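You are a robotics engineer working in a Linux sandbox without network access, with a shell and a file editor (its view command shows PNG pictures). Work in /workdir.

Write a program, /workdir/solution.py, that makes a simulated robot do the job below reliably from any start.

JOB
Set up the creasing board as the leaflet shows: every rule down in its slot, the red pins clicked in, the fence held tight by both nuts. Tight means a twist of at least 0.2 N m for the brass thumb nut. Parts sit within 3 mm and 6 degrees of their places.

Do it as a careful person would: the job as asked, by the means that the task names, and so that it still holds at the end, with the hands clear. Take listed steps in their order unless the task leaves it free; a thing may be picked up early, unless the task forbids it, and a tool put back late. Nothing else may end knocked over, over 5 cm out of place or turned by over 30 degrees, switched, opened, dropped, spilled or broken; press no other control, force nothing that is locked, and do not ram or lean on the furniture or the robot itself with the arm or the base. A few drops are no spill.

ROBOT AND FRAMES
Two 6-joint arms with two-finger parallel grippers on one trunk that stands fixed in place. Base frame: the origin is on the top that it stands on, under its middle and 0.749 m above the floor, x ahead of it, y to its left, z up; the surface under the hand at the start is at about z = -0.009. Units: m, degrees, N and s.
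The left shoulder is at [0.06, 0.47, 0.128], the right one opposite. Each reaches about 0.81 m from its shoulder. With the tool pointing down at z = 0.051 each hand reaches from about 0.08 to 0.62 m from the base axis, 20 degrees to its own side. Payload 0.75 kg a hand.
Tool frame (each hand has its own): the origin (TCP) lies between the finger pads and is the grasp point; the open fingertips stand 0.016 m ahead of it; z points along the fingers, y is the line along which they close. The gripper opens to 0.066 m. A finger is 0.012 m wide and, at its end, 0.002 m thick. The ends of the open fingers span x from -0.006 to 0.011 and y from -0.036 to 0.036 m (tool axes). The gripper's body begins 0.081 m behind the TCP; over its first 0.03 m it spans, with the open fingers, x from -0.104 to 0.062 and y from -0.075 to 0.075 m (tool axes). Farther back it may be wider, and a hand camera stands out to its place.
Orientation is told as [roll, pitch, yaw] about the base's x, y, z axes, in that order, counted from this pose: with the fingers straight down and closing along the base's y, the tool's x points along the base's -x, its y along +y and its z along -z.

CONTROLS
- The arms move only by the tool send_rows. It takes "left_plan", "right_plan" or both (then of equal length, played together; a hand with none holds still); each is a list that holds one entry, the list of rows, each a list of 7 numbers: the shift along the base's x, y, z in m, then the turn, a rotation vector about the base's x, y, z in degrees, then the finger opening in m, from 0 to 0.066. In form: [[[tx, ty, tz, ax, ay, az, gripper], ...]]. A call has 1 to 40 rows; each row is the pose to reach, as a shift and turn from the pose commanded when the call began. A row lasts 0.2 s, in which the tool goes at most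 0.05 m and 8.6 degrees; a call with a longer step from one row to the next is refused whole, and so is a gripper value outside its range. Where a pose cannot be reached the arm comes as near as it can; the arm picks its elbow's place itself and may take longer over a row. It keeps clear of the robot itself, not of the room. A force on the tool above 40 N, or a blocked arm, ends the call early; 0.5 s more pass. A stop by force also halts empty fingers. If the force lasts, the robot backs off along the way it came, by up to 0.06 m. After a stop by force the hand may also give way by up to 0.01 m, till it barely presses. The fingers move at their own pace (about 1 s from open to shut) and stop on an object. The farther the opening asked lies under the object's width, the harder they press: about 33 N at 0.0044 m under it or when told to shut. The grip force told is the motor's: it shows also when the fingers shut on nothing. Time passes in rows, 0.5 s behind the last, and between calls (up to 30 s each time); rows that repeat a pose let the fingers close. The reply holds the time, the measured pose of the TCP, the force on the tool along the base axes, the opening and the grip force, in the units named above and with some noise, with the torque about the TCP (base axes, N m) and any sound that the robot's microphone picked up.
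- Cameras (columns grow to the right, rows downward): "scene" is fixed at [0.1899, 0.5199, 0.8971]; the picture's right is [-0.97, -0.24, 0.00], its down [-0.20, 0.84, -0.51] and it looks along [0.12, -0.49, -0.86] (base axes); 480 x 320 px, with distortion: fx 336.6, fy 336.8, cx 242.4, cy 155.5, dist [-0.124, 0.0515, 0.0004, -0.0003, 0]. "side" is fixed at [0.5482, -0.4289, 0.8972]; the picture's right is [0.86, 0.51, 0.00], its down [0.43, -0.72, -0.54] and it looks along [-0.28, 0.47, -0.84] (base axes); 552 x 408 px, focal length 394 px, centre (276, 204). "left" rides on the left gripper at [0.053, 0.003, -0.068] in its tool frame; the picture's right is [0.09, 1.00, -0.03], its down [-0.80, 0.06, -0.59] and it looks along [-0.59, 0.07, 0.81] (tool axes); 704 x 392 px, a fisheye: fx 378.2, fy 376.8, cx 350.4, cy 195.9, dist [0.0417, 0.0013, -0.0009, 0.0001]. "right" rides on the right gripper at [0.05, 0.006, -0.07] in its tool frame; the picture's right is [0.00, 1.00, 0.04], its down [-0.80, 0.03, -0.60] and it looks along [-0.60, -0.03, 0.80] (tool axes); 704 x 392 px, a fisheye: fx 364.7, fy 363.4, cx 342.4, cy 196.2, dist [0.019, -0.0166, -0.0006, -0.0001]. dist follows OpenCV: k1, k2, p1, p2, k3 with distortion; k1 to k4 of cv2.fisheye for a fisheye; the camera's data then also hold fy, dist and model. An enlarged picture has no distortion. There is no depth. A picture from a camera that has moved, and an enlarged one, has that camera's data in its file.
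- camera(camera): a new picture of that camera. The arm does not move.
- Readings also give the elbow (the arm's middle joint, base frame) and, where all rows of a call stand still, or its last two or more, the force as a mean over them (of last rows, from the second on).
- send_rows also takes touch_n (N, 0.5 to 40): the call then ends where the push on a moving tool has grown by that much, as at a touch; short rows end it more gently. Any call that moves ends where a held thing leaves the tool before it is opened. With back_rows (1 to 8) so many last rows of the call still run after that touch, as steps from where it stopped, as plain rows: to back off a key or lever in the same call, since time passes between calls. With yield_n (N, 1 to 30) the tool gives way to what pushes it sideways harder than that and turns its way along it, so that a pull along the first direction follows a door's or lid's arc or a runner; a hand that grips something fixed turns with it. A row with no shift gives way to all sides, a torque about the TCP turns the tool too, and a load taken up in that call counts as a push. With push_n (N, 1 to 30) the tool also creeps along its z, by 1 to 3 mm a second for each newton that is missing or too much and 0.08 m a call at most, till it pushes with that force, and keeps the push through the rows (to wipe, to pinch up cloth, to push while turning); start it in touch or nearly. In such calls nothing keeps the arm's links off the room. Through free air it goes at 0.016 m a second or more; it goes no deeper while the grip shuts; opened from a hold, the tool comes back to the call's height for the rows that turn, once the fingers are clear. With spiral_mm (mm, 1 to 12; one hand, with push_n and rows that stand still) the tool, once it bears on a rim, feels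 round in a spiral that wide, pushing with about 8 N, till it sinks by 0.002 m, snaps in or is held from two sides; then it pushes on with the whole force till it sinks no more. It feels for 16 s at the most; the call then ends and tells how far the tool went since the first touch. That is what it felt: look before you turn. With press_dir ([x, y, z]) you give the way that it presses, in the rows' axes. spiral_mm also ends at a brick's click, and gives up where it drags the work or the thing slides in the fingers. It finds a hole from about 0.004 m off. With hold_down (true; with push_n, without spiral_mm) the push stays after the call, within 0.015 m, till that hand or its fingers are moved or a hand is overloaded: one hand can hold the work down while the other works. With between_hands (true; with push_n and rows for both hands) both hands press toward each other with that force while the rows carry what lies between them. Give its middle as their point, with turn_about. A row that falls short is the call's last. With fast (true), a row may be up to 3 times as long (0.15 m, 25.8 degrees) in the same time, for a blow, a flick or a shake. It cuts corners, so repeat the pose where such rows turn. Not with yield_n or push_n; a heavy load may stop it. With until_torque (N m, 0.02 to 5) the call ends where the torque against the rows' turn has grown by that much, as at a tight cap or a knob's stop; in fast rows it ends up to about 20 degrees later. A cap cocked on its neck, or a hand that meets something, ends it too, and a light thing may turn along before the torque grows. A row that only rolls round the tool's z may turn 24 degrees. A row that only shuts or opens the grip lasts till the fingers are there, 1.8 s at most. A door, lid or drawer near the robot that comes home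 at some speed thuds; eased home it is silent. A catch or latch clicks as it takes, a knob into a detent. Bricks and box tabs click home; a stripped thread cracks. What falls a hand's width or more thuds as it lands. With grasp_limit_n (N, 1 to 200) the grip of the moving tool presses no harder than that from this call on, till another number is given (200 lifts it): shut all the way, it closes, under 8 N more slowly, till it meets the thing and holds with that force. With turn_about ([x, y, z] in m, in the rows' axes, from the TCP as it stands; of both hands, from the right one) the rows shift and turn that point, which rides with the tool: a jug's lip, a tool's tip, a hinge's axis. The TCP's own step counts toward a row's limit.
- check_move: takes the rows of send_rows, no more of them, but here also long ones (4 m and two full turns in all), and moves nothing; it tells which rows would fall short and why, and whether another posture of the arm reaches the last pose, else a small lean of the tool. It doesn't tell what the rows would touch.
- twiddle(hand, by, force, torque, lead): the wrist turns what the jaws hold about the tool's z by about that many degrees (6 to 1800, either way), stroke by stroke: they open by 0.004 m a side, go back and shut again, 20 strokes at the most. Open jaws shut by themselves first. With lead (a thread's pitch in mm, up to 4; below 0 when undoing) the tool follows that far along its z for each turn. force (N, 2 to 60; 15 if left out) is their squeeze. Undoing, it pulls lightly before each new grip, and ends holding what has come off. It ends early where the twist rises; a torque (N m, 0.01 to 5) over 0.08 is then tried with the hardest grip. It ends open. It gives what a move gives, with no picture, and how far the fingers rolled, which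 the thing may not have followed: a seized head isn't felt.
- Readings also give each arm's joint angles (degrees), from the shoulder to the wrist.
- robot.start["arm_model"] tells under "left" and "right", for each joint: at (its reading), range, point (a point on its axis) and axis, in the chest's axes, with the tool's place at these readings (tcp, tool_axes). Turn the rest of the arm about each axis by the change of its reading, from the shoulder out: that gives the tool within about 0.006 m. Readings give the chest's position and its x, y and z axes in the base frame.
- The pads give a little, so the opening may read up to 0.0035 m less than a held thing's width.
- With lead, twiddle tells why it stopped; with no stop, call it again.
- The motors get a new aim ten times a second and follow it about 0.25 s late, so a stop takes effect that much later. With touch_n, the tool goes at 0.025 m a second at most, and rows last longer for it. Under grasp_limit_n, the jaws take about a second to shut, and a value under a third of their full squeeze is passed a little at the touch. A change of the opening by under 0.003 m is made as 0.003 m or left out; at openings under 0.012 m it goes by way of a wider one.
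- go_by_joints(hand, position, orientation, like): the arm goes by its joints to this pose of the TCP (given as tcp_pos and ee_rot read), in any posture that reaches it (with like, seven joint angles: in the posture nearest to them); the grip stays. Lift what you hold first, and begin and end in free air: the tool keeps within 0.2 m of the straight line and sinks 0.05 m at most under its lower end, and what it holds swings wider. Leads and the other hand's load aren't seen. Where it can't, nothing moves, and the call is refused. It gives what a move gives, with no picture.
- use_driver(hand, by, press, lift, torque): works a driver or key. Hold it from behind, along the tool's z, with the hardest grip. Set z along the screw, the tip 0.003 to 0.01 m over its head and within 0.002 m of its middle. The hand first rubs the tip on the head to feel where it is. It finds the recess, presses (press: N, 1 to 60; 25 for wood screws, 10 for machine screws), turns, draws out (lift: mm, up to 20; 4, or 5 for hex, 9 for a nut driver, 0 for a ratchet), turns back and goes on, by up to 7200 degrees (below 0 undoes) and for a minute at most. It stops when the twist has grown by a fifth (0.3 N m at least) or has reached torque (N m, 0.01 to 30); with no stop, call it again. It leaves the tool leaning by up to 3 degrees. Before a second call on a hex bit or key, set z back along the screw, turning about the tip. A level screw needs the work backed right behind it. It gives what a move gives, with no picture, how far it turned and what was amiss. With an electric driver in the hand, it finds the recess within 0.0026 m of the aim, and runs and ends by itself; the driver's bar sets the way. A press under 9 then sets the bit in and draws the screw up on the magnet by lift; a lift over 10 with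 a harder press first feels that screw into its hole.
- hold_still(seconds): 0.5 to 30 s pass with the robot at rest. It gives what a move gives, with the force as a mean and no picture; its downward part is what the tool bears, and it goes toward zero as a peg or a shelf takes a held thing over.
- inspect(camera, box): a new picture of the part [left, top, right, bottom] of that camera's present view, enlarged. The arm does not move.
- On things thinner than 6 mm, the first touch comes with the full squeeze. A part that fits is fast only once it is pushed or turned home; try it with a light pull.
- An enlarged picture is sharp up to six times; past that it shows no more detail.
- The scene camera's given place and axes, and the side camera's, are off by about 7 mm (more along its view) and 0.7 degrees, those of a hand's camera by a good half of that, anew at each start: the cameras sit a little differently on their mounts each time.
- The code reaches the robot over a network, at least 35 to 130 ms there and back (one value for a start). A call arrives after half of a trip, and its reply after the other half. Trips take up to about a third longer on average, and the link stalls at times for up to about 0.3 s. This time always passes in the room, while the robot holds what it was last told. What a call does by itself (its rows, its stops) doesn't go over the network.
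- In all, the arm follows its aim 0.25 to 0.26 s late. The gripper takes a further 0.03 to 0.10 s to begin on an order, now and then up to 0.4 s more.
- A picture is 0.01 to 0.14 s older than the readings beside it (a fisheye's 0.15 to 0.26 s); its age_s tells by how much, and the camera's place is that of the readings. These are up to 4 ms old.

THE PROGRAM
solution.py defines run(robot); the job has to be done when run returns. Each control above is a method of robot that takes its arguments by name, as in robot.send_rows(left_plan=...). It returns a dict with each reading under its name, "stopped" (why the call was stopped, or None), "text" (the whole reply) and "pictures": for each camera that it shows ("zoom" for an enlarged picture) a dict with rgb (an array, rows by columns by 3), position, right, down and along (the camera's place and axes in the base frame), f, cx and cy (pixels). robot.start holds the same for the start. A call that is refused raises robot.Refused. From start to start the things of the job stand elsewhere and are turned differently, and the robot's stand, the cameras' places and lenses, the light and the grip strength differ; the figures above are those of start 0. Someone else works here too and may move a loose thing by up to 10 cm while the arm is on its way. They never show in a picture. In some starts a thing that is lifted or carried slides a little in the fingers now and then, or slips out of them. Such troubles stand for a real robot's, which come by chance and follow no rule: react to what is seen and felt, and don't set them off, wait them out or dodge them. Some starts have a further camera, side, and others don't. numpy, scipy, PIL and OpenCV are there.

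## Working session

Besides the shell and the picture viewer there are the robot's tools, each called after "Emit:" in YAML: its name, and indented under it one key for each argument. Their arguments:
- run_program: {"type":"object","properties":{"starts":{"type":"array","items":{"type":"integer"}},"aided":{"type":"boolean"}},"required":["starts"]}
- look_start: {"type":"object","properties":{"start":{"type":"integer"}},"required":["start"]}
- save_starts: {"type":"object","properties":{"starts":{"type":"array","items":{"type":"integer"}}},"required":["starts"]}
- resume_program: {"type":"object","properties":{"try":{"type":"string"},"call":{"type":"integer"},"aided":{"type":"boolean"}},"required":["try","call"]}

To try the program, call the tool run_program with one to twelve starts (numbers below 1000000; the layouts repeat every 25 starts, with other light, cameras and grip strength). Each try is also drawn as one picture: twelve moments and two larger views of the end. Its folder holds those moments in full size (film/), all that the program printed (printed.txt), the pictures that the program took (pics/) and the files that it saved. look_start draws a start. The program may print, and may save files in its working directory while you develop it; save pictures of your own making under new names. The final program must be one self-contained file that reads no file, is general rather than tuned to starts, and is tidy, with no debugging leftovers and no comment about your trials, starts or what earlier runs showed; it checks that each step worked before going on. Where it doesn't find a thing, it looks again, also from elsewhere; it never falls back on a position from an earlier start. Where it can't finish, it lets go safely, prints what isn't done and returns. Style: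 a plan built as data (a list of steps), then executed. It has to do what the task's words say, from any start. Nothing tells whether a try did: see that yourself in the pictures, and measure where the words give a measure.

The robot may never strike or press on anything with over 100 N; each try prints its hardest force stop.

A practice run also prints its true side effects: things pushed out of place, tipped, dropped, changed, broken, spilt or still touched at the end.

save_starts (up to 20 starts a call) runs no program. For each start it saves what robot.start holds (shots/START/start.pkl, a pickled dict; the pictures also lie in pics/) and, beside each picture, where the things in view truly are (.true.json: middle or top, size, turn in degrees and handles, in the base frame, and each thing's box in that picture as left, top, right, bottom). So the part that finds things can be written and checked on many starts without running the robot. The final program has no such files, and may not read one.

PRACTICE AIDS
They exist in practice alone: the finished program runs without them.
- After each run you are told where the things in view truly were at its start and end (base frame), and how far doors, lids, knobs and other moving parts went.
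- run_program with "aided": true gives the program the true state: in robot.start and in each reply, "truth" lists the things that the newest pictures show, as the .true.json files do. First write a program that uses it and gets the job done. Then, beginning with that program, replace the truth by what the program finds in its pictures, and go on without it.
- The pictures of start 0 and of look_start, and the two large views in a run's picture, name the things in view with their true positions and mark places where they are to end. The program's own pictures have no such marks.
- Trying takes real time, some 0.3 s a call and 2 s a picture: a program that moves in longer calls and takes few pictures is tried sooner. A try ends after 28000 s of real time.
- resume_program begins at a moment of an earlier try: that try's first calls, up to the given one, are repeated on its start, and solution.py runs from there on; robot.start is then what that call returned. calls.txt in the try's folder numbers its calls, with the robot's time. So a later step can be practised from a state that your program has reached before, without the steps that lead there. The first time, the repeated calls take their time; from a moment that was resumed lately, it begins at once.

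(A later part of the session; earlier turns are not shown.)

```bash
cd /workdir && cat src/50_calibration.py src/60_bench.py
```

```text
# ------------------------------------------------------------------------------------- calibration

ERROR_SPREAD = np.r_[mm(5, 5, 5), 0.3, 0.3, 0.3, 0.7, 0.5, 0.5, 3, 3, 3, mm(3, 3, 7), 0.5, 0.5, 0.5]
ERROR_PROBE = 0.01
FIRST_VIEWS = [(0.30, 0.12, 0), (0.26, 0.04, -60), (0.34, 0.10, -150), (0.30, 0.28, 0)]
# Hand poses counted along the way from the shoulder to the board: back, aside, height, yaw, lean, roll.
CALIBRATION_VIEWS = [(0.05, 0.00, 0.21, 0, 0, 0), (0.26, 0.10, 0.13, -20, -28, 0),
                     (0.20, -0.08, 0.24, 20, -15, 0), (0.08, 0.00, 0.24, 60, 15, 20),
                     (0.04, 0.00, 0.14, 150, 0, 0), (0.00, -0.04, 0.11, 80, 0, 0),
                     (0.03, 0.00, 0.11, 0, 0, 0), (0.08, 0.00, 0.24, -60, 15, -20),
                     (0.04, 0.00, 0.14, -150, 0, 0), (0.00, 0.04, 0.11, -80, 0, 0)]


class Calibration:
    """Least squares for the errors of the arms (stand, joint zeros, camera bracket) and the board's pose."""

    def __init__(self, arms, board):
        self.arms = arms
        self.prior = np.r_[np.zeros(18 * len(arms)), board[:3, 3], heading(board[:3, 0])]
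        self.scale = np.r_[np.tile(ERROR_SPREAD, len(arms)), 0.1, 0.1, 0.05, 20]
        self.state = self.prior.copy()
        self.sightings = []

    def board(self, state=None):
        state = self.state if state is None else state
        return flat(state[-4:-1], state[-1])

    def add(self, arm, picture, fit, fingers=False):
        floor = spread(0.1, 0.1, 0.15, 0.15) if fingers else spread(0.15, 0.15, 0.05, 0.05)
        covariance = inv(fit.information + np.diag(spread(50, 50, 20, 20) ** -2)) + np.diag(floor ** 2)
        root, seen = inv(np.linalg.cholesky(covariance)), inv(fit.pose) @ picture.pose
        own, joints = 18 * self.arms.index(arm) + np.arange(18), picture.joints

        def residual(state):
            tool = np.eye(4) if fingers else inv(arm.tool_at(joints, state[own])) @ self.board(state)
            return root @ untwist(seen @ inv(arm.bracket(state[own])) @ tool)

        self.sightings.append((residual, np.r_[own, -4:0]))
        return self.solve()

    def solve(self):
        """Updates the arms and tells how badly the worst sighting fits, in standard deviations."""
        probes = np.diag(self.scale * ERROR_PROBE)
        for _ in range(3):
            normal, gradient, worst = np.eye(len(self.state)), (self.state - self.prior) / self.scale, 0.0
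            for residual, columns in self.sightings:
                value = residual(self.state)
                slopes = np.zeros((6, len(self.state)))
                for column in columns:
                    slopes[:, column] = (residual(self.state + probes[column])
                                         - residual(self.state - probes[column])) / (2 * ERROR_PROBE)
                normal += slopes.T @ slopes
                gradient += slopes.T @ value
                worst = max(worst, norm(value))
            self.state = self.state - self.scale * np.linalg.solve(normal, gradient)
        for arm, errors in zip(self.arms, self.state[:-4].reshape(-1, 18)):
            arm.errors = errors
        return worst


def first_sight_of_board(arms):
    """Looks about for the board, and gives its pose as an arm that is not yet calibrated sees it."""
    for arm in arms:
        for x, y, yaw in FIRST_VIEWS:
            arm.move(hand([x, y * arm.mirror, 0.28], yaw * arm.mirror))
            guess = match_wooden(arm.look(), BOARD_HEIGHT, BOARD_HALF, SLOTS)
            fit = find_board(arm.look(guess[:3, 3], 0.21), BOARD_HEIGHT)
            if fit:
                arm.park()
                return fit.pose
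        arm.park()
    raise Trouble("the cameras do not find the board")


def calibration_poses(arm, board):
    bearing = board[:3, 3] - arm.chain.shoulder
    over = flat(arm.chain.shoulder * [1, 1, 0], heading(bearing)) @ shift(min(norm(bearing[:2]) - 0.03, 0.52) * X)
    side = arm.mirror
    for back, aside, height, yaw, lean, roll in CALIBRATION_VIEWS:
        position = apply(over, [-back, aside * side, board[2, 3] + height])
        position[0] = np.clip(position[0], 0.21, 0.36)
        pose = hand(position, heading(bearing) + yaw * side, lean, roll * side)
        if arm.reaches(pose):
            yield pose


def sight_board(calibration, arm):
    """Adds the board, as it is seen from all round, to the calibration."""
    known = len(calibration.sightings)
    for pose in calibration_poses(arm, calibration.board()):
        arm.move(pose)
        board = calibration.board()
        picture = arm.look(board[:3, 3], 0.19)
        fit = fit_edges([picture], woodiness, board_edges, board, spread(15, 15, 3, 3), (16, 10, 5, 3, 2.5))
        dbg('view', arm.side, fit.matched, fit.support, six(untwist(inv(calibration.board()) @ fit.pose)))
        if fit.support < 0.85 or fit.matched < 50:
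            fit = find_board(picture, board[2, 3])
        if fit and calibration.add(arm, picture, fit) > 9:
            raise Trouble("the views of the board do not agree")
    if len(calibration.sightings) < known + 5:
        raise Trouble(f"the {arm.side} camera got too few views of the board")


def sight_fingers(calibration, arm):
    """Adds the fingers, as the hand's own camera sees them, to the calibration."""
    for opening in (0.03, OPEN):
        arm.grip(opening)
        picture = arm.look(arm.pose[:3, 3], 0.06)
        picture.hidden[:] = 0
        fit = fit_edges([picture], brightness, lambda eye: finger_edges(arm.width), picture.pose @ inv(arm.bracket()),
                        spread(2, 2, 1, 1), (12, 8, 4, 2.5))
        dbg('fingers', arm.side, fit.matched, fit.support, six(untwist(arm.bracket() @ inv(picture.pose) @ fit.pose)))
        if fit.support > 0.6:
            calibration.add(arm, picture, fit, fingers=True)
    arm.finger_margin = 3


def calibrate(arms):
    """Calibrates both arms and gives the board's pose."""
    calibration = Calibration(arms, first_sight_of_board(arms))
    for arm in arms:
        arm.move(hand([0.30, 0.12 * arm.mirror, 0.28], 0))
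        arm.measure_stiction()
        sight_board(calibration, arm)
        sight_fingers(calibration, arm)
        dbg('errors', calibration.solve(), six(arm.errors[:6]), arm.errors[6:12], six(arm.errors[12:]), calibration.state[-4:] * [1000, 1000, 1000, 1])
        arm.move(lifted(arm.pose, 0.08))
        arm.park()
    note(errors=[a.errors for a in arms], board=calibration.board(), mounts=[a.mount for a in arms])
    return calibration.board()
# --------------------------------------------------------------------------------------- the bench

CRUISE = 0.10
CLUTTER = 0.05
ARM_BASE = 0.128
LEAFLET_SLOPE = 1.9
LEAFLET_ZONE = grid((0.39, -0.6), (0.80, 0.7), 0.005)
SURVEY = [(0.27, 0.17, 0), (0.38, 0.20, 0), (0.24, 0.20, -165), (0.30, 0.36, 0),
          (0.30, 0.04, -80), (0.50, 0.33, 0), (0.12, 0.16, -90), (0.30, 0.40, 130)]
HAND_FLANKS = np.array([mm(0, y, z) for y, z in ((-42, 0), (42, 0), (-42, -90), (42, -90), (0, -200))])
FINGER_POINTS = corners(mm(-10, -30, -20), mm(10, 30, 10))
BODY_POINTS = np.vstack([corners(mm(x, -y, -150), mm(x, y, z)) for x, y, z in (
    (75, 22, -58), (55, 45, -70), (25, 75, -81), (-25, 75, -81), (-65, 45, -81), (-104, 25, -81), (-130, 25, -110))])


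@dataclass(eq=False)
class Place:
    """Where a part sits in the board's frame.

    On its way down the part first meets the board at entry above that, and it stops at catch above
    that until it is clicked in or screwed down. Play is the share of the usual room that it has.
    """
    kind: Kind
    pose: np.ndarray
    entry: float = 0.0
    catch: float = 0.0
    play: float = 1.0


RULE_PLACES = [Place(RULES[length], slot, 0.012) for length, slot in SLOTS]
HOLDER_PLACES = [Place(RULES[length], lifted(slot, 0.003)) for length, slot in HOLDER_SLOTS]
PIN_PLACES = [Place(PIN, shift(hole + 0.010 * Z), 0.010, 0.0055) for hole in PIN_HOLES]
FENCE_PLACE = Place(FENCE, shift(np.mean(STUDS, 0) + 0.009 * Z), STUD_HEIGHT, play=0.5)
NUT_PLACES = [Place(NUT, shift(stud + 0.025 * Z), STUD_HEIGHT - 0.018, 0.006) for stud in STUDS]


class NoView(Trouble):
    """There is no room for the hand to look at a place."""


class Bench:
    """What is known of the bench, with the means to move about over it and to look at it."""

    def __init__(self, robot):
        self.robot = robot
        self.arms = [Arm(robot, side) for side in ("left", "right")]
        self.board = Block("board", BOARD_HALF, SLOTS, board_edges)
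        self.holder = Block("rule holder", HOLDER_HALF, HOLDER_SLOTS, holder_edges)
        self.holder_home = None
        self.table = 0.0
        self.leaflet_foot = np.ones(LEAFLET_ZONE.shape[1])
        self.stock, self.filled, self.fastened = list(HOLDER_PLACES), [], []
        self.lead, self.tried = None, []
        self.setbacks, self.troubled = 0, False

    def begin_part(self):
        self.lead, self.tried = None, []
        for arm in self.arms:
            arm.sounds = ""

    def survey(self):
        """Calibrates the arms, and finds the board, the leaflet and the rule holder."""
        for arm in self.arms[::-1]:
            arm.park()
        self.board.pose = calibrate(self.arms)
        self.table = self.board.pose[2, 3] - BOARD_HEIGHT
        pictures = []
        for arm, y in zip(self.arms[::-1], (-0.12, 0.26)):
            self.travel(arm, hand([0.30, y, 0.26], 0, -18))
            pictures.append(arm.look())
            gain = BENCH_TINT / self.bench_colour(pictures[-1])
            arm.balance *= gain / gain.mean()
        self.map_leaflet(pictures)
        self.locate(self.holder)
        self.orient_holder()
        note(balance=[a.balance for a in self.arms], holder_home=self.holder_home, holder=self.holder.pose)
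        return True

    def bench_colour(self, picture):
        colours, seen = picture.read(cv2.blur(picture.rgb, (5, 5)), picture.project(grid((0.2, -0.5), (0.5, 0.6), 0.005) + self.table * Z))
        colours = colours[seen]
        greenness = excess(colours[:, 1], colours[:, 0])
        return np.median(colours[greenness > np.percentile(greenness, 60)], 0)

    def orient_holder(self):
        """The holder's outline does not tell which way round it is; the long rule in its first slot does."""
        place = HOLDER_PLACES[0]
        for pose in (self.holder.pose, self.holder.pose @ turn(Z, 180)):
            slot = pose @ place.pose
            if fit_crest(self.stereo(slot, place.kind.radius), place.kind, slot) is not None:
                self.holder_home = self.holder.pose = pose
                return
        raise Trouble("the rule holder shows no long rule")

    def map_leaflet(self, pictures):
        """Finds, for each y, the x at which the foot of a standing leaflet begins."""
        paper, bare = np.zeros((2, *LEAFLET_ZONE.shape[:2]), bool)
        for picture in pictures:
            ground = chroma(*self.bench_colour(picture))[0, 0]
            found, seen = picture.read(picture.channel(chroma), picture.project(LEAFLET_ZONE + self.table * Z))
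            loss = ground[0] - found[..., 0]
            bare |= seen & (loss < 2.5)
            paper |= seen & (loss > 2.5) & (found[..., 1] < ground[1] + 20)
        paper = ndimage.binary_opening(paper & ~bare, np.ones((2, 5)))
        ahead = ndimage.uniform_filter(paper * 1.0, (21, 3), origin=(-10, 0))
        foot = np.where(paper & (ahead > 0.5), LEAFLET_ZONE[..., 0], 1.0).min(0)
        self.leaflet_foot = ndimage.minimum_filter(ndimage.grey_opening(foot, 37), 9)
        note(foot=self.leaflet_foot, stiction=[a.stiction for a in self.arms])

    def other(self, arm):
        return self.arms[arm is self.arms[0]]

    def beyond_leaflet(self, points):
        return points[..., 0] - np.interp(points[..., 1], LEAFLET_ZONE[0, :, 1], self.leaflet_foot)

    def room(self, arm, pose):
        """How far the hand at this pose keeps from the leaflet, the robot itself and what lies about."""
        load = arm.load.kind.at(arm.load.pose) if arm.load else []
        points = apply(pose, np.vstack([BODY_POINTS, FINGER_POINTS, *load]))
        heights = points[:, 2] - self.table
        trunk = norm((points[:, :2] * [1, arm.mirror]).clip(0), axis=1) - np.where(heights < 0.115, 0.062, 0.04)
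        leaflet = (heights - LEAFLET_SLOPE * self.beyond_leaflet(points)) / np.hypot(1, LEAFLET_SLOPE)
        base = norm((apply(pose, HAND_FLANKS) - arm.chain.shoulder)[:, :2], axis=1) - ARM_BASE + 0.09 * HAND_FLANKS[:, 2]
        return min(trunk.min(), leaflet.min(), heights[:len(BODY_POINTS)].min() - CLUTTER + 0.02,
                   base.min() + 1.2 * max(0, pose[2, 3] - 0.07))

    def travel(self, arm, goal, alone=True):
        """Takes the hand to the goal over everything on the bench and round the leaflet and the trunk."""
        if alone:
            self.park(self.other(arm))
        start, end = arm.joints, arm.joints_for(goal)
        here, there = arm.pose[:3, 3], goal[:3, 3]
        legs = int(max(norm((there - here)[:2]) / 0.1, abs(end - start).max() / 25) + 0.85)
        refuge = np.array([0.24, 0.18 * arm.mirror, max(here[2], there[2], 0.2)])
        way = []
        for share in np.linspace(0, 1, legs + 1) if legs else ():
            pose = arm.tool_at(start + share * (end - start))
            pose[:3, 3] = np.maximum(here + share * (there - here), [-1, -1, self.table + CRUISE])
            for _ in range(30):
                if arm.reaches(pose, -4) and self.room(arm, pose) > 0.02:
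                    way.append(pose)
                    break
                pose[:3, 3] += 0.006 * unit(refuge - pose[:3, 3])
        arm.move(*way, goal)

    def park(self, arm):
        if not arm.parked:
            self.travel(arm, hand(PARKING * [1, arm.mirror, 1], -20 * arm.mirror, 5), alone=False)
            arm.park()

    def vantage(self, arm, target, distance, sidestep=0 * X):
        """A pose from which, and from a sidestep to either side of which, the camera sees the target.

        After a setback it looks from another side.
        """
        bearing, liked = heading(target - arm.chain.shoulder), (0, 90, -90)[self.setbacks % 3]
        options = [(abs(lean) + abs(yaw - liked) / 6, hand(target, bearing + yaw, lean) @ shift([-0.025, 0, -distance]))
                   for yaw in range(-150, 151, 30) for lean in (0, -8, 8, -16, 16, -24, 24, -32, 32, -40)]
        for _, pose in sorted(options, key=first):
            ends = [shift(side * sidestep) @ pose for side in (-1, 1)]
            if all(arm.reaches(end, 2) and self.room(arm, end) > 0.025 for end in ends):
                return pose
        raise NoView(f"the {arm.side} camera cannot get a view")

    def nearest_arm(self, point):
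        """The arm to look at a point with; one that is already out is preferred."""
        return min(self.arms, key=lambda arm: max(norm(point - arm.chain.shoulder), 0.62) + 0.01 * arm.parked)

    def look_from(self, arm, pose, target=None, size=None):
        if not arm.load and arm.opening < OPEN:
            arm.grip(OPEN)
        self.travel(arm, pose)
        return arm.look(target, size)

    def stereo(self, pose, radius):
        """Two pictures of what lies within the radius of a pose, from either side of its x axis."""
        point, sidestep = pose[:3, 3], 0.045 * turn(Z, heading(pose[:3, 0]))[:3, 1]
        arm = self.nearest_arm(point)
        middle = self.vantage(arm, point, 0.09 + radius, sidestep)
        return [self.look_from(arm, shift(side * sidestep) @ middle, point, 0.04 + 1.4 * radius) for side in (-1, 1)]

    def wide_views(self, arm):
        """Pictures of the whole bench, one at a time, beginning with this arm's side."""
        for arm in (arm, self.other(arm)):
            for x, y, yaw in SURVEY:
                pose = hand([x, y * arm.mirror, 0.26], yaw * arm.mirror, 5)
                if arm.reaches(pose) and self.room(arm, pose) > 0.025:
                    yield self.look_from(arm, pose)

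    def fit_block(self, block, picture, guess, leeway, reaches):
        if block is self.board:
            solids = [solid for place in self.filled for solid in place.kind.at(guess @ place.pose)]
        else:
            solids = [self.board.top()]
        return fit_edges([picture.without(solids)], woodiness, block.edges, guess, leeway, reaches)

    def track(self, block, picture):
        """Brings a block's pose up to date from a picture; false if it is no longer about there."""
        fit = self.fit_block(block, picture, block.pose, spread(3, 0.3, 0.05, 1), (12, 7, 4, 2.5))
        if block is self.holder and fit.support < 0.85 and self.rediscover(block, picture):
            return True
        dbg('track', block.name, fit.matched, fit.support, six(difference(fit.pose, block.pose)))
        if fit.support < 0.7 or fit.matched < 15:
            return False
        block.pose = flat(fit.pose[:3, 3], heading(fit.pose[:3, 0]))
        note(**{block.name.split()[-1]: block.pose})
        return True

    def rediscover(self, block, picture):
        height = self.table + (BOARD_HEIGHT if block is self.board else HOLDER_HEIGHT)
        guess = match_wooden(picture.without([] if block is self.board else [self.board.top()]), height, block.half, block.slots)
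        if block.pose is not None and guess[:3, 0] @ block.pose[:3, 0] < 0:
            guess = guess @ turn(Z, 180)
        fit = self.fit_block(block, picture, guess, spread(10, 0.3, 0.05, 4), (18, 12, 8, 5, 3, 2.5))
        dbg('rediscover', block.name, fit.matched, fit.support, fit.pose[:3, 3] * 1000, heading(fit.pose[:3, 0]))
        if fit.support < 0.65 or fit.matched < 35:
            return False
        block.pose = flat(fit.pose[:3, 3], heading(fit.pose[:3, 0]))
        return True

    def locate(self, block, arm=None):
        """Looks where the block is now: first where it was, then all over the bench."""
        wide_views, radius = self.wide_views(arm or self.arms[0]), norm(block.half)
        for _ in range(4):
            if block.pose is not None:
                middle = block.pose[:3, 3]
                viewer = arm or self.nearest_arm(middle)
                picture = self.look_from(viewer, self.vantage(viewer, middle, 1.1 * radius), middle, radius + 0.04)
                if self.track(block, picture):
                    return
                if self.rediscover(block, picture):
                    continue
            if not any(self.rediscover(block, picture) for picture in wide_views):
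                break
        raise Trouble(f"the {block.name} is not to be found")

    def height_over(self, place, pose):
        """How far a part at this pose stands over its seat; infinite if it is not at the place at all."""
        seat, points = self.board.pose @ place.pose, np.vstack(place.kind.solids)
        local = max(place.kind.alike(inv(seat) @ pose), key=np.trace)
        gaps = apply(local, points) - points
        return gaps[:, 2].max() if norm(gaps[:, :2], axis=1).max() < 0.006 else np.inf

    def remember(self, pose):
        """Keeps where the part in work was last, counted from the board, which may get shifted."""
        self.lead = inv(self.board.pose) @ pose


# ----------------------------------------------------------------------------------- finding parts

# The wide pictures are searched for a part's colour again and again, with these multiples of its least shade.
STRICTNESS = (1.2, 0.9, 1.6, 0.7)


def at_rest(bench, kind, pose):
    """Takes the small errors out of the pose of a part that lies or stands on a level surface."""
    axes = np.vstack([np.eye(3), -np.eye(3)] + [symmetry[:3, 1] for symmetry in kind.symmetries])
    up = max(axes @ pose[:3, :3].T, key=lambda axis: axis[2])
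    level = twist(np.r_[0, 0, 0, np.degrees(np.cross(up, Z))]) @ pose
    level[:3, 3] = pose[:3, 3]
    if abs(np.vstack(kind.at(level)) - np.vstack(kind.at(pose))).max() > 0.002:
        return pose
    gap = kind.gap_below(level, bench.table)
    return lifted(level, -gap) if -0.003 < gap < 0.002 else level


def is_installed(bench, kind, eye, ray):
    """Whether a line of sight meets a part of this kind that is in its place already."""
    return any(norm(np.cross((bench.board.pose @ place.pose)[:3, 3] - eye, ray)) < 0.012
               for place in bench.filled if place.kind is kind)


def base_distance(bench, pose):
    return min(norm((pose[:3, 3] - arm.chain.shoulder)[:2]) for arm in bench.arms)


def is_within_reach(bench, pose):
    in_area = (WORK_AREA[0] < pose[:2, 3]).all() and (pose[:2, 3] < WORK_AREA[1]).all()
    return in_area and 0.11 < base_distance(bench, pose) < 0.75 and bench.beyond_leaflet(pose[:3, 3]) < 0.03


def leads(bench, picture, kind, strictness):
    """The rough poses at which a wide picture shows something of the part's colour and size."""
    def on_bench(pixel):
        ray = picture.ray(pixel)
        return picture.eye + ray * (bench.table + 0.012 - picture.eye[2]) / min(ray[2], -0.01)

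    mask = np.uint8((picture.channel(kind.shade) > strictness * kind.least_shade) & (picture.hidden == 0))
    outlines, _ = cv2.findContours(cv2.morphologyEx(mask, cv2.MORPH_OPEN, np.ones((3, 3))), cv2.RETR_EXTERNAL, cv2.CHAIN_APPROX_NONE)
    found = []
    for outline in outlines:
        along, middle = cv2.fitLine(outline, cv2.DIST_L2, 0, 0.01, 0.01).reshape(2, 2)
        ray, point = picture.ray(middle), on_bench(middle)
        pose = flat(point, heading(on_bench(middle + along) - point))
        if ray[2] > -0.5 or not is_within_reach(bench, pose) or is_installed(bench, kind, picture.eye, ray):
            continue
        expected = np.count_nonzero(picture.silhouette(np.vstack(kind.at(pose @ kind.rests[0]))))
        misfit = abs(np.log((cv2.contourArea(outline) + len(outline) / 2) / (expected + 1)))
        if misfit < 0.9:
            found.append((misfit, pose))
    dbg('leads', kind.name, [(round(float(m), 2), p[:3, 3] * 1000) for m, p in found])
    return [pose for _, pose in sorted(found, key=first)]


def slots(block, places, kind):
    return [block.pose @ place.pose for place in places if place.kind is kind]


def free_slots(bench, kind):
    return slots(bench.board, [place for place in RULE_PLACES if place not in bench.filled], kind)


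def shows_underside(bench, pose):
    """Looks into the nearer hole of the fence: only on its top is it countersunk."""
    arm = bench.nearest_arm(pose[:3, 3])
    hole = min(apply(pose, [mm(-60, 0, 9), mm(60, 0, 9)]), key=lambda hole: norm(hole - arm.chain.shoulder))
    return not is_countersunk(bench.look_from(arm, bench.vantage(arm, hole, 0.09), hole, 0.02), hole)


def identify(bench, kind, lead):
    """Looks closely at a lead, and gives the pose of the loose part there with the pictures, or None."""
    point = lead[:3, 3]
    if not kind.is_bar:
        lead = flat(point, heading(point - bench.nearest_arm(point).chain.shoulder))
    try:
        pictures = bench.stereo(lead, kind.radius)
    except NoView:
        return None
    for slot in free_slots(bench, kind) + slots(bench.holder, HOLDER_PLACES, kind):
        pose = fit_crest(pictures, kind, slot) if norm(slot[:3, 3] - point) < 0.025 else None
        if pose is not None:
            return pose, []
    pose = pose_from_stereo(pictures, kind, point, bench.table)
    if pose is None or is_installed(bench, kind, pose[:3, 3], Z):
        return None
    bench.remember(pose)
    if kind is FENCE and tilt(pose) < 45 and shows_underside(bench, pose):
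        pose = pose @ ON_HEAD
    return at_rest(bench, kind, pose), pictures


def whereabouts(bench, kind):
    """The leads to follow for a loose part: where it was last, in the holder, and all over the bench."""
    arm, stock = bench.arms[1], []
    if bench.lead is not None:
        bench.locate(bench.board)
        lead, bench.lead = bench.board.pose @ bench.lead, None
        yield lead
        arm = bench.nearest_arm(lead[:3, 3])
    if kind in RULES.values():
        bench.locate(bench.holder)
        stock = sorted(slots(bench.holder, bench.stock, kind), key=lambda slot: base_distance(bench, slot))
        if len(stock) >= len(free_slots(bench, kind)):
            yield from stock
        yield from slots(bench.holder, [place for place in HOLDER_PLACES if place not in bench.stock], kind)
        yield from free_slots(bench, kind)
    refuted = []
    for strictness, pictures in zip(STRICTNESS, itertools.tee(bench.wide_views(arm), len(STRICTNESS))):
        for lead in (lead for picture in pictures for lead in leads(bench, picture, kind, strictness)):
            if sum(norm(lead[:3, 3] - point) < 0.02 for point in refuted) < 2:
                yield lead
                refuted.append(lead[:3, 3])
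    yield from stock


def find(bench, kind):
    """The pose of a part of this kind that is not yet done with, and pictures of its surroundings."""
    for lead in whereabouts(bench, kind):
        sighting = identify(bench, kind, lead)
        if sighting:
            return sighting
    raise Trouble(f"no loose {kind.name} is to be seen")
```

```bash
cd /workdir && cat src/70_handling.py
```

```text
# ---------------------------------------------------------------------------------- choosing holds

# Where on the board a part can wait for the other hand or for a better hold; rules and pins lie there.
FREE_SPOTS = [flat(mm(x, y, 0), yaw) for x, y, yaw in ((0, -20, 0), (0, 66, 0), (0, -98, 0), (-106, -20, 90), (106, -20, 90))]
STOPOVERS = (RULE_PLACES
             + [Place(kind, lifted(spot, MM) @ ON_SIDE) for kind in RULES.values() for spot in FREE_SPOTS]
             + [Place(PIN, lifted(spot, height) @ turn(Z, yaw) @ turn(Y, lean))
                for spot in FREE_SPOTS for yaw in (-90, 90) for height, lean in ((0.015, 40), (0.007, 90))]
             + [Place(FENCE, shift(mm(0, y, 21))) for y in (-94, -40, 0)]
             + [Place(NUT, lifted(spot, 0.007)) for spot in FREE_SPOTS])
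STOPOVER_COST = 24
HANDOVER_COST = 30
HOVER = 0.035
NO_WAY = (np.inf, None)


@dataclass(eq=False)
class Load:
    """A part in a hand: where it is to go, the hold that was meant, and its pose in the tool frame."""
    target: Place
    hold: Hold
    pose: np.ndarray

    @property
    def kind(self):
        return self.target.kind


def opening_for(hold):
    return max(hold.width + (0.010 if hold.takes else 0.014), 0.02)


def awkwardness(bench, arm, tool, rise=HOVER):
    """A cost, about in degrees of lean, of coming straight down to this tool pose."""
    lean = 180 - tilt(tool)
    if lean > 42 or not arm.reaches(lifted(tool, rise), -2):
        return np.inf
    joints, room = arm.joints_for(tool), bench.room(arm, tool)
    if room < 0 or abs(joints[5]) > 162 or not arm.reaches(tool):
        return np.inf
    return lean + 0.02 * abs(joints[5]) + max(0, 55 - joints[2]) + 1500 * max(0, 0.02 - room)


def crowding(pictures, kind, pose):
    """Makes a function that tells how much of the fingers' way down no picture shows to be free."""
    maps = []
    for picture in pictures:
        hues = cv2.GaussianBlur(picture.channel(chroma), (0, 0), 2)
        own = np.any([picture.silhouette(solid, 5) for solid in kind.at(pose)], 0)
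        near = np.any([picture.silhouette(solid, 50) for solid in kind.at(pose)], 0) & ~own
        maps.append(np.float32(own | (norm(hues - np.median(hues[near], 0), axis=2) < 10)))
    finger = np.array([corners(mm(-4 - 0.36 * h, 0, 15.5 - h), mm(11 + 0.2 * h, 4 + 0.44 * h, 15.5 - h)) for h in (3, 12, 25, 45)])

    def cost(tool, opening):
        points = apply(tool, np.hstack([(finger + opening / 2 * Y) * [1, side, 1] for side in (-1, 1)]))
        free = [np.multiply(*picture.read(image, picture.project(points))) for picture, image in zip(pictures, maps)]
        return (1 - np.max(free, 0)).mean(1) @ [120, 70, 40, 25] if free else 0.0

    return cost


def grasps(bench, kind, pose, pictures=()):
    """For each arm and hold that can get at a part: the cost, and the best of the part's equal poses."""
    def cost(arm, hold, tool):
        awkward = awkwardness(bench, arm, tool)
        if awkward == np.inf:
            return awkward
        scraping = max(0, floor - apply(tool, np.vstack(finger_solids(opening_for(hold))))[:, 2].min())
        failures = sum(norm(difference(tool, other) / spread(15, 15, 12, 12)) < 1 for other in bench.tried)
        return hold.cost + awkward / 2 + crowded(tool, opening_for(hold)) + 10 * scraping / MM + 10 * failures

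    crowded, floor = crowding(pictures, kind, pose), np.vstack(kind.at(pose))[:, 2].min()
    poses = kind.alike(pose)
    options = [(*min(((cost(arm, hold, pose @ hold.tool), pose) for pose in poses), key=first), arm, hold)
               for arm in bench.arms for hold in kind.holds]
    return [option for option in options if option[0] < np.inf]


def best_seat(bench, arm, hold, place):
    """The cost of setting a part that is held so in a place, and the best of its equal poses there."""
    poses = place.kind.alike(bench.board.pose @ place.pose)
    return min(((awkwardness(bench, arm, pose @ hold.tool, place.entry + HOVER), pose) for pose in poses), key=first)


def delivery_costs(bench):
    """Makes a function that tells the cost of bringing a held part to a place, with any handovers."""
    @cache
    def cost(arm, hold, place):
        direct = best_seat(bench, arm, hold, place)[0]
        if direct < np.inf or not hold.takes:
            return direct
        return HANDOVER_COST + min(cost(bench.other(arm), take, place) for take in hold.takes)

    return cost


def next_leg(bench, place, pose, pictures):
    """The part's pose, the arm and the hold to take it by, and its target: its place or a stopover."""
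    def cheapest(options, target):
        legs = [(cost + delivery(arm, hold, target), (pose, arm, hold, target)) for cost, pose, arm, hold in options]
        return min(legs, key=first, default=NO_WAY)

    kind, delivery = place.kind, delivery_costs(bench)
    options = grasps(bench, kind, pose, pictures)
    best = cheapest(options, place)
    for stopover in STOPOVERS:
        if stopover.kind is kind and stopover not in [place, *bench.filled] and best[0] > STOPOVER_COST:
            cost, leg = cheapest(options, stopover)
            if cost + STOPOVER_COST < best[0]:
                onward, _ = cheapest(grasps(bench, kind, bench.board.pose @ stopover.pose), place)
                best = min(best, (cost + STOPOVER_COST + onward, leg), key=first)
    if best[0] == np.inf:
        raise Trouble(f"no hand can get at the {kind.name}")
    dbg('leg', best[0], best[1][1].side, kind.holds.index(best[1][2]), 'place' if best[1][3] is place else best[1][3].pose[:3, 3] * 1000)
    return best[1]


# ---------------------------------------------------------------------------------------- handling

HOLDER_LEEWAY = 0.043
WEDGED = 16.0
MISSES = [mm(x, y, 0) for x, y in ((0, 0), (0, 0), (1.6, 0), (-1.6, 0), (3.2, 0), (-3.2, 0),
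                                   (0, 1.2), (0, -1.2), (0, 2.2), (0, -2.2), (4.8, 0), (-4.8, 0))]


def is_standing_rule(kind, hold):
    """Seen from above, such a rule shows no more than its top edge."""
    return kind in RULES.values() and not hold.takes


def grips(arm, hold):
    return max(hold.width - 0.0035, 0.0003) < arm.width < hold.width + 0.0015


def close_on(arm, kind, pose, hold):
    """Shuts the fingers on a part, which squares it up between them, and gives its pose in the tool frame."""
    arm.grip(0.0)
    offset = untwist(inv(arm.pose) @ pose @ hold.tool)
    dbg('close', arm.width * 1000, six(offset))
    if not grips(arm, hold):
        raise Trouble(f"the fingers did not get the {kind.name}")
    return twist(offset * [1, 0, 1, 0, 1, 0]) @ inv(hold.tool)


def second_look(arm, kind, pose, hold):
    """The part's pose as the hand that hovers over it sees it."""
    pictures = [arm.look(pose[:3, 3], kind.radius + 0.04)]
    if is_standing_rule(kind, hold):
        there = fit_crest(pictures, kind, pose) is not None
    else:
        up = abs(pose[2, :3])
        fit = fit_part(pictures, kind, pose, np.r_[MM * (1.2 - up), np.degrees(0.0007 / kind.radius) * (0.1 + up)])
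        note(hover=kind.name, pose=pose, fit=fit.pose, support=fit.support)
        dbg('hover', fit.matched, fit.support, six(difference(fit.pose, pose)))
        there, pose = fit.support > 0.45, fit.pose
    if not there:
        raise Trouble(f"the {kind.name} is no longer where it was")
    return pose


def take_hold(bench, arm, kind, pose, hold):
    """Comes down on a part, with narrower fingers if they are held up, and gives its pose in their grip."""
    arm.opening = opening_for(hold)
    bench.travel(arm, lifted(pose @ hold.tool, HOVER))
    pose = second_look(arm, kind, pose, hold)
    if arm.lower(pose @ hold.tool, 0.018) > MM:
        arm.relax()
        arm.grip(hold.width + 0.004)
        if arm.creep(pose @ hold.tool) > 0.0045:
            raise Trouble(f"the fingers do not get down beside the {kind.name}")
    return close_on(arm, kind, pose, hold)


def holder_slide(bench):
    """The least slide of the holder after which the rules in it are clear of the arm's own base."""
    def cost(slide):
        moved = shift(slide) @ bench.holder.pose
        outline = apply(moved, holder_edges(Z)[:, :3])
        room = min(bench.board.distance(outline) - 0.006, -bench.beyond_leaflet(outline).max() - 0.01,
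                   HOLDER_LEEWAY - norm(difference(moved, bench.holder_home)[:3]))
        lack = ARM_BASE + 0.06 - min(base_distance(bench, moved @ place.pose) for place in bench.stock)
        return np.inf if slide.any() and room < 0 else norm(slide) + 4 * max(0, lack)

    return min(0.004 * grid((-11, -11), (12, 12), 1).reshape(-1, 3), key=cost)


def pick(bench, place, pose, pictures):
    """Lifts a part for its next leg. A rule first draws its holder along if the other rules need that."""
    pose, arm, hold, target = next_leg(bench, place, pose, pictures)
    bench.tried.append(pose @ hold.tool)
    arm.load = Load(target, hold, take_hold(bench, arm, place.kind, pose, hold))
    count = len(bench.stock)
    bench.stock = [slot for slot in bench.stock if slot.kind is not place.kind or hold.takes
                   or norm(difference(bench.holder.pose @ slot.pose, pose)[:3]) > 0.02]
    note(stock=[HOLDER_PLACES.index(p) for p in bench.stock])
    if 0 < len(bench.stock) < count:
        slide = holder_slide(bench)
        dbg('slide', slide * 1000) if slide.any() else 0  #dev
        arm.creep(shift(slide) @ arm.pose, unit(slide), push=30)
        bench.holder.pose = shift(slide) @ bench.holder.pose
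    draw_out(arm)


def release(arm):
    """Lets the arm go slack, opens the fingers and lifts them off."""
    arm.load = None
    arm.relax()
    arm.grip(min(arm.width + 0.013, OPEN))
    arm.move(lifted(arm.pose, 0.025), pace=0.008)


def see_load(arm):
    """Feels whether the part is still in the fingers, and looks how it sits in them now."""
    load = arm.load
    if not grips(arm, load.hold):
        raise Trouble(f"the {load.kind.name} has slipped")
    expected, closing = arm.pose @ load.pose, abs(load.pose[1, :3])
    if is_standing_rule(load.kind, load.hold):
        arm.look(expected[:3, 3], load.kind.radius + 0.025); note(load=load.kind.name, pose=expected)  #dev
        return
    leeway = np.r_[MM * (2.2 - 2 * closing), 0.7 + 3 * closing]
    fit = fit_part([arm.look(expected[:3, 3], load.kind.radius + 0.025)], load.kind, expected, leeway)
    note(load=load.kind.name, pose=expected, fit=fit.pose, support=fit.support)
    dbg('load', arm.width * 1000, fit.matched, fit.support, six(untwist(inv(expected) @ fit.pose)))
    if fit.support > 0.5:
        load.pose = inv(arm.pose) @ fit.pose


def draw_out(arm):
    """Lifts the held part straight up. If it is wedged, it is tipped back past level and pulled again."""
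    start = arm.pose
    for _ in range(3):
        arm.move(lifted(start, 0.022), pace=0.005, free=False)
        if -arm.force[2] < WEDGED:
            return
        dbg('WEDGED', arm.force)
        arm.move(start, pace=0.005, free=False)
        see_load(arm)
        _, _, axis, middle = (arm.pose @ arm.load.pose)[:3].T
        tip = shift(middle) @ twist(np.r_[0.002 * Z, np.degrees(np.cross(axis, Z) * axis[2])]) @ shift(-middle)
        start = tip @ arm.pose
        arm.move(tip @ start, pace=0.001, free=False)
    release(arm)
    raise Trouble("the part is wedged")


def meeting(bench, giver):
    """Where the part is to be held out, and the other hand's hold. The two hands meet in a V."""
    taker, load, delivery = bench.other(giver), giver.load, delivery_costs(bench)
    best = NO_WAY
    for take in load.hold.takes:
        cost = delivery(taker, take, load.target)
        giving, taking = load.hold.tool[:3, 2], take.tool[:3, 2]
        vee = np.eye(4)
        vee[:3, :3] = unit(np.array([giving - taking, np.cross(giving, taking), -giving - taking]))
        for bearing in range(30, 151, 15) if cost < best[0] else ():
            part = flat([0.25, 0, bench.table + 0.14], bearing * taker.mirror) @ vee
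            offer = part @ inv(load.pose)
            poses = [(arm, pose @ shift(back * Z)) for arm, pose in ((giver, offer), (taker, part @ take.tool)) for back in (0, -0.07)]
            margin = min(arm.margin(pose) for arm, pose in poses)
            if margin > 5 and min(bench.room(arm, pose) for arm, pose in poses) > 0.02:
                best = min(best, (cost + max(0, 25 - margin), (offer, take)), key=first)
    if best[1] is None:
        put_down(bench, giver)
        raise Trouble("the hands cannot meet")
    return best[1]


def hold_out(bench, giver):
    """Holds the part out to the other hand, and gives the hold by which that is to take it."""
    offer, take = meeting(bench, giver)
    bench.travel(giver, offer)
    see_load(giver)
    return take


def top_evidence(arm):
    """Looks closely at a rule that is held flat. Above zero if the edge taken for its top is the bevelled one."""
    load, reach = arm.load, arm.load.kind.half[0] - 0.017
    pose = arm.pose @ load.pose @ shift(np.clip(apply(inv(load.pose), 0.03 * X)[0], -reach, reach) * X)
    picture = arm.look(pose[:3, 3], 0.021)
    top, foot = (bevel_clarity(picture, pose @ flip) for flip in (UPRIGHT, ON_HEAD))
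    note(bevel='held', pose=pose, x=0, kind=load.kind.name)
    dbg('BEVEL', top, foot)
    return (top - foot) / (top + foot + 1e-9)


def find_top(bench, arm):
    """Finds out, in the light of two places, which edge of a rule that is held flat is its top."""
    see_load(arm)
    evidence, load = top_evidence(arm), arm.load
    hold_out(bench, arm)
    if evidence + top_evidence(arm) < 0:
        load.pose, load.hold = load.pose @ ON_HEAD, replace(load.hold, tool=ON_HEAD @ load.hold.tool)


def hand_over(bench, giver):
    """Passes the part to the other hand, which takes it from another side."""
    taker, load = bench.other(giver), giver.load
    if load.kind in RULES.values():
        find_top(bench, giver)
    take = hold_out(bench, giver)
    pose = giver.pose @ load.pose
    taker.opening = opening_for(take)
    bench.travel(taker, pose @ take.tool @ shift(-0.07 * Z), alone=False)
    picture = taker.look(pose[:3, 3], load.kind.radius + 0.03)
    picture = picture.without([apply(giver.pose, solid) for solid in finger_solids(giver.width)], 6)
    fit = fit_part([picture], load.kind, pose, spread(1.5, 0.5, 1, 0.5))
    note(offered=load.kind.name, pose=pose, fit=fit.pose, support=fit.support)
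    dbg('offered', fit.matched, fit.support, six(untwist(inv(pose) @ fit.pose)))
    pose = fit.pose if fit.support > 0.45 else pose
    grasp = pose @ take.tool
    taker.move(grasp @ shift(-0.028 * Z), pace=0.012)
    if taker.creep(grasp, grasp[:3, 2], push=22) > 0.003:
        raise Trouble("the taking hand was held up")
    taker.load, giver.load = Load(load.target, take, close_on(taker, load.kind, pose, take)), None
    giver.grip(opening_for(load.hold))
    giver.move(giver.pose @ shift(-0.02 * Z), giver.pose @ shift(-0.07 * Z), pace=0.012)
    return taker


def insert(bench, arm):
    """Lowers the held part onto its target, a little aside each time, until it has entered."""
    load, place = arm.load, arm.load.target
    target = inv(bench.board.pose) @ best_seat(bench, arm, load.hold, place)[1]

    def hover():
        bench.travel(arm, lifted(bench.board.pose @ target @ inv(load.pose), place.entry + HOVER))

    for attempt, miss in enumerate(MISSES):
        hover()
        see_load(arm)
        if not bench.track(bench.board, arm.look().without(load.kind.at(arm.pose @ load.pose), 8)):
            bench.locate(bench.board, arm)
            hover()
        seat = bench.board.pose @ target @ shift(place.play * miss) @ inv(load.pose)
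        left = arm.lower(lifted(seat, -0.004), place.entry + 0.016) - 0.004
        dbg('INSERT', load.kind.name, attempt, left * 1000)
        depth_known = attempt < 6 and not place.catch
        if left < 0.004 or (left < (place.entry + max(place.catch, 0.005)) / 2 and not depth_known):
            return True
        draw_out(arm)
    return False


def put_down(bench, arm):
    """Lays the held part on the middle of the board."""
    pose = bench.vantage(arm, apply(bench.board.pose, mm(0, -20, 0)), 0.08)
    bench.travel(arm, pose)
    arm.creep(lifted(pose, -0.07))
    bench.remember(arm.pose @ arm.load.pose)
    release(arm)


def deliver(bench, arm):
    """Brings the held part to its target and lets it go."""
    target = arm.load.target
    while arm.load.hold.takes and best_seat(bench, arm, arm.load.hold, target)[0] == np.inf:
        arm = hand_over(bench, arm)
    if not insert(bench, arm):
        put_down(bench, arm)
        raise Trouble(f"the {target.kind.name} does not go into its place")
    bench.lead = target.pose
    bench.tried.clear()
    release(arm)


def recover(bench):
    """Frees the hands after a trouble. A part that is still held as meant is kept for two more tries."""
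    for arm in sorted(bench.arms, key=lambda arm: arm.load is not None):
        if arm.parked:
            continue
        arm.relax()
        if arm.load and arm.width < 0.0004:
            lost, arm.load = arm.pose @ arm.load.pose, None
            bench.remember(lifted(lost, bench.table + 0.015 - lost[2, 3]))
        if not arm.load:
            arm.grip(max(arm.opening, min(arm.width + 0.013, OPEN)))
        back = arm.pose @ shift(-0.05 * Z)
        if arm.reaches(back, -4):
            arm.move(back, pace=0.008)
        if arm.load and not (grips(arm, arm.load.hold) and bench.setbacks % 3):
            put_down(bench, arm)
        bench.park(arm)


# --------------------------------------------------------------------------------------- fastening

PITCH = 0.001
# By so much the fingers are pressed apart when they ride up on the corners of a nut that no longer turns.
RIDE_UP = 0.00035
# Torques about the tool's axis in N m, as read: the wrist's friction adds up to a tenth.
SNUG, TIGHT, FIRM = 0.17, 0.32, 0.40


def click_in(bench, place, pose):
    """Presses on a pin's head with the shut fingertips, ever harder, until it is heard to snap in."""
    options = [(*best_seat(bench, arm, hold, place), arm, hold) for arm in bench.arms for hold in PIN.holds]
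    _, seat, arm, hold = min(options, key=first)
    beyond = lifted(seat @ hold.tool, 0.007)
    arm.opening = 0.0
    bench.travel(arm, lifted(beyond, place.catch + HOVER))
    arm.lower(beyond, place.catch + 0.014)
    for push in range(10, 35, 3):
        if any("snap" in arm.sounds for arm in bench.arms):
            break
        arm.creep(beyond, push=push, stride=0.002)
    arm.creep(beyond, stride=0.002)
    dbg('CLICK', [a.sounds for a in bench.arms], push)
    arm.relax()
    arm.move(lifted(arm.pose, 0.025), pace=0.008)


def best_stroke(bench, pose, snug):
    """The nut's pose to begin at, the arm, the hold and the sweep of the handiest clockwise stroke.

    A loose nut asks for a long stroke, a snug one for an upright hand.
    """
    best = NO_WAY
    poses = [pose @ turn(Z, -angle) for angle in range(0, 360, 15)]
    for arm, hold in itertools.product(bench.arms, NUT.holds):
        costs, lean = [awkwardness(bench, arm, pose @ hold.tool) for pose in poses], 180 - tilt(hold.tool)
        for begin, steps in itertools.product(range(0, len(poses), 2), range(2, 21)):
            cost = np.roll(costs, -begin)[:steps + 1].max() + (lean if snug else 180 / steps) + 3 * arm.parked
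            best = min(best, (cost, (poses[begin], arm, hold, 15 * steps)), key=first)
    if best[1] is None:
        raise Trouble("no hand can turn the thumb nut")
    return best[1]


def screwed(pose, centre, angle):
    """A pose after a clockwise turn down the thread."""
    return flat(centre - angle / 360 * PITCH * Z, -angle) @ shift(-centre) @ pose


def felt_twist(arm):
    return -arm.torque @ arm.chain.forward(arm.joints)[:3, 2]


def run_down(arm, centre, sweep, slack):
    """Turns the gripped nut, feeling it once the slack is used up. Tells how far, and whether it came snug."""
    begin, width, angle, snug = arm.pose, arm.width, 0.0, False
    while angle < sweep and not snug:
        end = min(max(slack, angle + 15), sweep)
        angles = np.linspace(end, angle, int((end - angle) // 30) + 1, endpoint=False)[::-1]
        arm.move(*(screwed(begin, centre, angle) for angle in angles), free=False)
        angle, snug = end, felt_twist(arm) > SNUG or arm.width > width + RIDE_UP
        dbg('   turn', angle, felt_twist(arm), arm.width * 1000) if snug else 0  #dev
    return angle, snug


def wring(arm, centre):
    """Turns the gripped nut bit by bit until it is firm or the fingers slip, and tells the twist that it bore."""
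    width, twists = arm.width, [0.0, 0.0]
    while len(twists) < 15 and min(twists[-2:]) < FIRM and arm.width < width + RIDE_UP:
        arm.nudge(difference(screwed(arm.pose, centre, 3 if twists[-1] < TIGHT else 1.5), arm.pose))
        twists.append(felt_twist(arm))
        dbg('   wring', twists[-1], arm.width * 1000, arm.aim - arm.joints, arm.force)
    return np.minimum(twists[1:], twists[:-1]).max()


def screw_tight(bench, place, pose):
    """Runs a nut down its stud, stroke by stroke, and wrings it until it has been felt to be tight at two grips."""
    slack, snug, proofs = (bench.height_over(place, pose) - 0.0018) / PITCH * 360, False, 0
    for _ in range(60):
        pose, arm, hold, sweep = best_stroke(bench, flat(pose[:3, 3], heading(pose[:3, 0])), snug)
        grip = take_hold(bench, arm, NUT, pose, hold)
        centre = (arm.pose @ grip)[:3, 3]
        if snug:
            borne = wring(arm, centre)
            snug, proofs = borne > SNUG, proofs + (borne > TIGHT)
        else:
            turned, snug = run_down(arm, centre, sweep, slack)
            slack -= turned
        pose = arm.pose @ grip
        dbg('stroke', arm.side, NUT.holds.index(hold), sweep, slack, snug, proofs, (pose - bench.board.pose @ place.pose)[:3, 3] * 1000, arm.force)
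        release(arm)
        if proofs == 2:
            return
    raise Trouble("the thumb nut does not come tight")
```

```bash
cd /workdir && cat src/90_plan.py; cat build.py; cat exp/drop.py; cat tools/ed.py; ls src
```

```text
# ---------------------------------------------------------------------------------------- the plan

ROUNDS = 16
SEATED = 0.0025


@dataclass
class Step:
    """A step of the leaflet: the places to fill and, if it takes more than setting down, how."""
    name: str
    places: list
    fasten: object = None


PLAN = [
    Step("the long rules down in their slots", RULE_PLACES[:2]),
    Step("the medium rules down in their slots", RULE_PLACES[2:4]),
    Step("the short rules down in their slots", RULE_PLACES[4:]),
    Step("the red pins clicked in", PIN_PLACES, click_in),
    Step("the fence on its studs", [FENCE_PLACE]),
    Step("both thumb nuts tight", NUT_PLACES, screw_tight),
]


def advance(bench, step, place):
    """Looks where the part is and does the next thing with it. True once it is seen to be home and fast."""
    if not any(arm.load for arm in bench.arms):
        pose, pictures = find(bench, place.kind)
        height = bench.height_over(place, pose)
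        dbg('height', place.kind.name, height * 1000)
        if height < SEATED and (step.fasten is None or place in bench.fastened):
            return True
        if step.fasten and height < place.catch + SEATED:
            step.fasten(bench, place, pose)
            bench.fastened.append(place)
            return False
        pick(bench, place, pose, pictures)
    deliver(bench, next(arm for arm in bench.arms if arm.load))
    return False


def persist(bench, action, *arguments):
    """Repeats an action until it reports that it is through, freeing the hands after each trouble."""
    bench.setbacks = 0
    for _ in range(ROUNDS):
        try:
            if bench.troubled:
                recover(bench)
            bench.troubled = False
            if action(bench, *arguments):
                return True
        except (Trouble, bench.robot.Refused) as trouble:
            dbg('TROUBLE', trouble)
            print(f"Setback: {trouble}")
            bench.setbacks, bench.troubled = bench.setbacks + 1, True
    return False


def carry_out(bench, step):
    """Fills a step's places, the one farthest from the holder first, so that the nearer serve as stopovers."""
    def nearness(place):
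        return -norm(difference(bench.board.pose @ place.pose, bench.holder.pose)[:3])

    for place in sorted(step.places, key=nearness):
        dbg('STEP', place.kind.name)
        bench.begin_part()
        if not persist(bench, advance, step, place):
            return False
        bench.filled.append(place)
        note(filled=[(RULE_PLACES + PIN_PLACES + [FENCE_PLACE] + NUT_PLACES).index(p) for p in bench.filled])
    return True


def clear_hands(bench):
    for arm in bench.arms:
        if arm.load:
            put_down(bench, arm)
        bench.park(arm)
    return True


def run(robot):
    bench, undone = Bench(robot), list(PLAN)
    if persist(bench, Bench.survey):
        while undone and carry_out(bench, undone[0]):
            undone.pop(0)
    persist(bench, clear_hands)
    print("Not done: " + "; ".join(step.name for step in undone) if undone else "The creasing board is set up.")
"""build.py [exp/x.py] -> dev solution.py ; build.py final -> clean solution.py"""
import sys,glob,re
def source(exp=None,final=False):
    s='\n\n'.join(open(f).read() for f in sorted(glob.glob('/workdir/src/*.py')))
    if final: return ''.join(l for l in s.splitlines(True) if not re.match(r'\s*(dbg|note)\(',l) and '#dev' not in l)
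    return s+('\n\n'+open(exp).read() if exp else '')+open('/workdir/tools/dev.py').read()
if __name__=='__main__':
    a=sys.argv[1] if len(sys.argv)>1 else None
    s=source(final=True) if a=='final' else source(a)
    compile(s,'solution.py','exec'); open('/workdir/solution.py','w').write(s); print(len(s.splitlines()),'lines')
_send = Arm.send
_D = dict(pending=False)
def _dropping_send(self, aims, **options):
    rng = _D.get('rng')
    if _D['pending'] and self.load and len(aims) > 7 and rng.random() < (0.5 if self.load.hold.takes else 1):
        _D['pending'] = False
        k = int(rng.integers(1, len(aims) - 3))
        _send(self, aims[:k])
        self.opening = max(self.width + 0.006, 0.012)
        dbg('DROP', self.load.kind.name, (self.pose @ self.load.pose)[:3, 3] * 1000)
        _send(self, aims[k:k + 3])
        self.grip(0.0)
        lost, self.load = self.pose @ self.load.pose, self.load
        raise Stopped("dropped")
    _send(self, aims, **options)
Arm.send = _dropping_send
_sunk = is_countersunk
def is_countersunk(picture, hole):
    return _sunk(picture, hole) and not _D.pop('flip', False)
def experiment(robot):
    global ROUNDS
    ROUNDS = 9
    _D['rng'] = rng = np.random.default_rng(int(abs(robot.start['left_tcp_pos'][0] + robot.start['right_tcp_pos'][2]) * 1e4))
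    bench = Bench(robot)
    persist(bench, Bench.survey)
    for step in PLAN:
        for place in sorted(step.places, key=lambda place: -norm(difference(bench.board.pose @ place.pose, bench.holder.pose)[:3])):
            dbg('STEP', place.kind.name)
            bench.begin_part()
            _D['pending'] = rng.random() < (0.6 if place.kind in RULES.values() else 0.9)
            if place.kind is FENCE and rng.random() < 0.5: _D['pending'], _D['flip'] = False, True
            if place.kind is NUT:
                step = Step('', [], lambda *a: bench.__setattr__('stop', True))
                ok = persist(bench, lambda *a: advance(*a) or place in bench.fastened, step, place)
            else:
                ok = persist(bench, advance, step, place)
            if not ok:
                dbg('FAILED', place.kind.name)
                _print('FAILED', place.kind.name)
                continue
            bench.filled.append(place)
            note(filled=[(RULE_PLACES + PIN_PLACES + [FENCE_PLACE] + NUT_PLACES).index(p) for p in bench.filled])
    persist(bench, clear_hands)
import builtins
_print = builtins.print
def print(*a):
    if not str(a[0]).startswith('Setback'): _print(*a)
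def edit(p):
    global s,path
    import glob
    path=glob.glob(f'/workdir/src/{p}*')[0] if '/' not in p else p; s=open(path).read()
def rep(a,b):
    global s
    assert s.count(a)==1,(s.count(a),a)
    s=s.replace(a,b); open(path,'w').write(s)
10_geometry.py
20_pictures.py
30_arm.py
40_board.py
45_parts.py
50_calibration.py
60_bench.py
70_handling.py
90_plan.py
```

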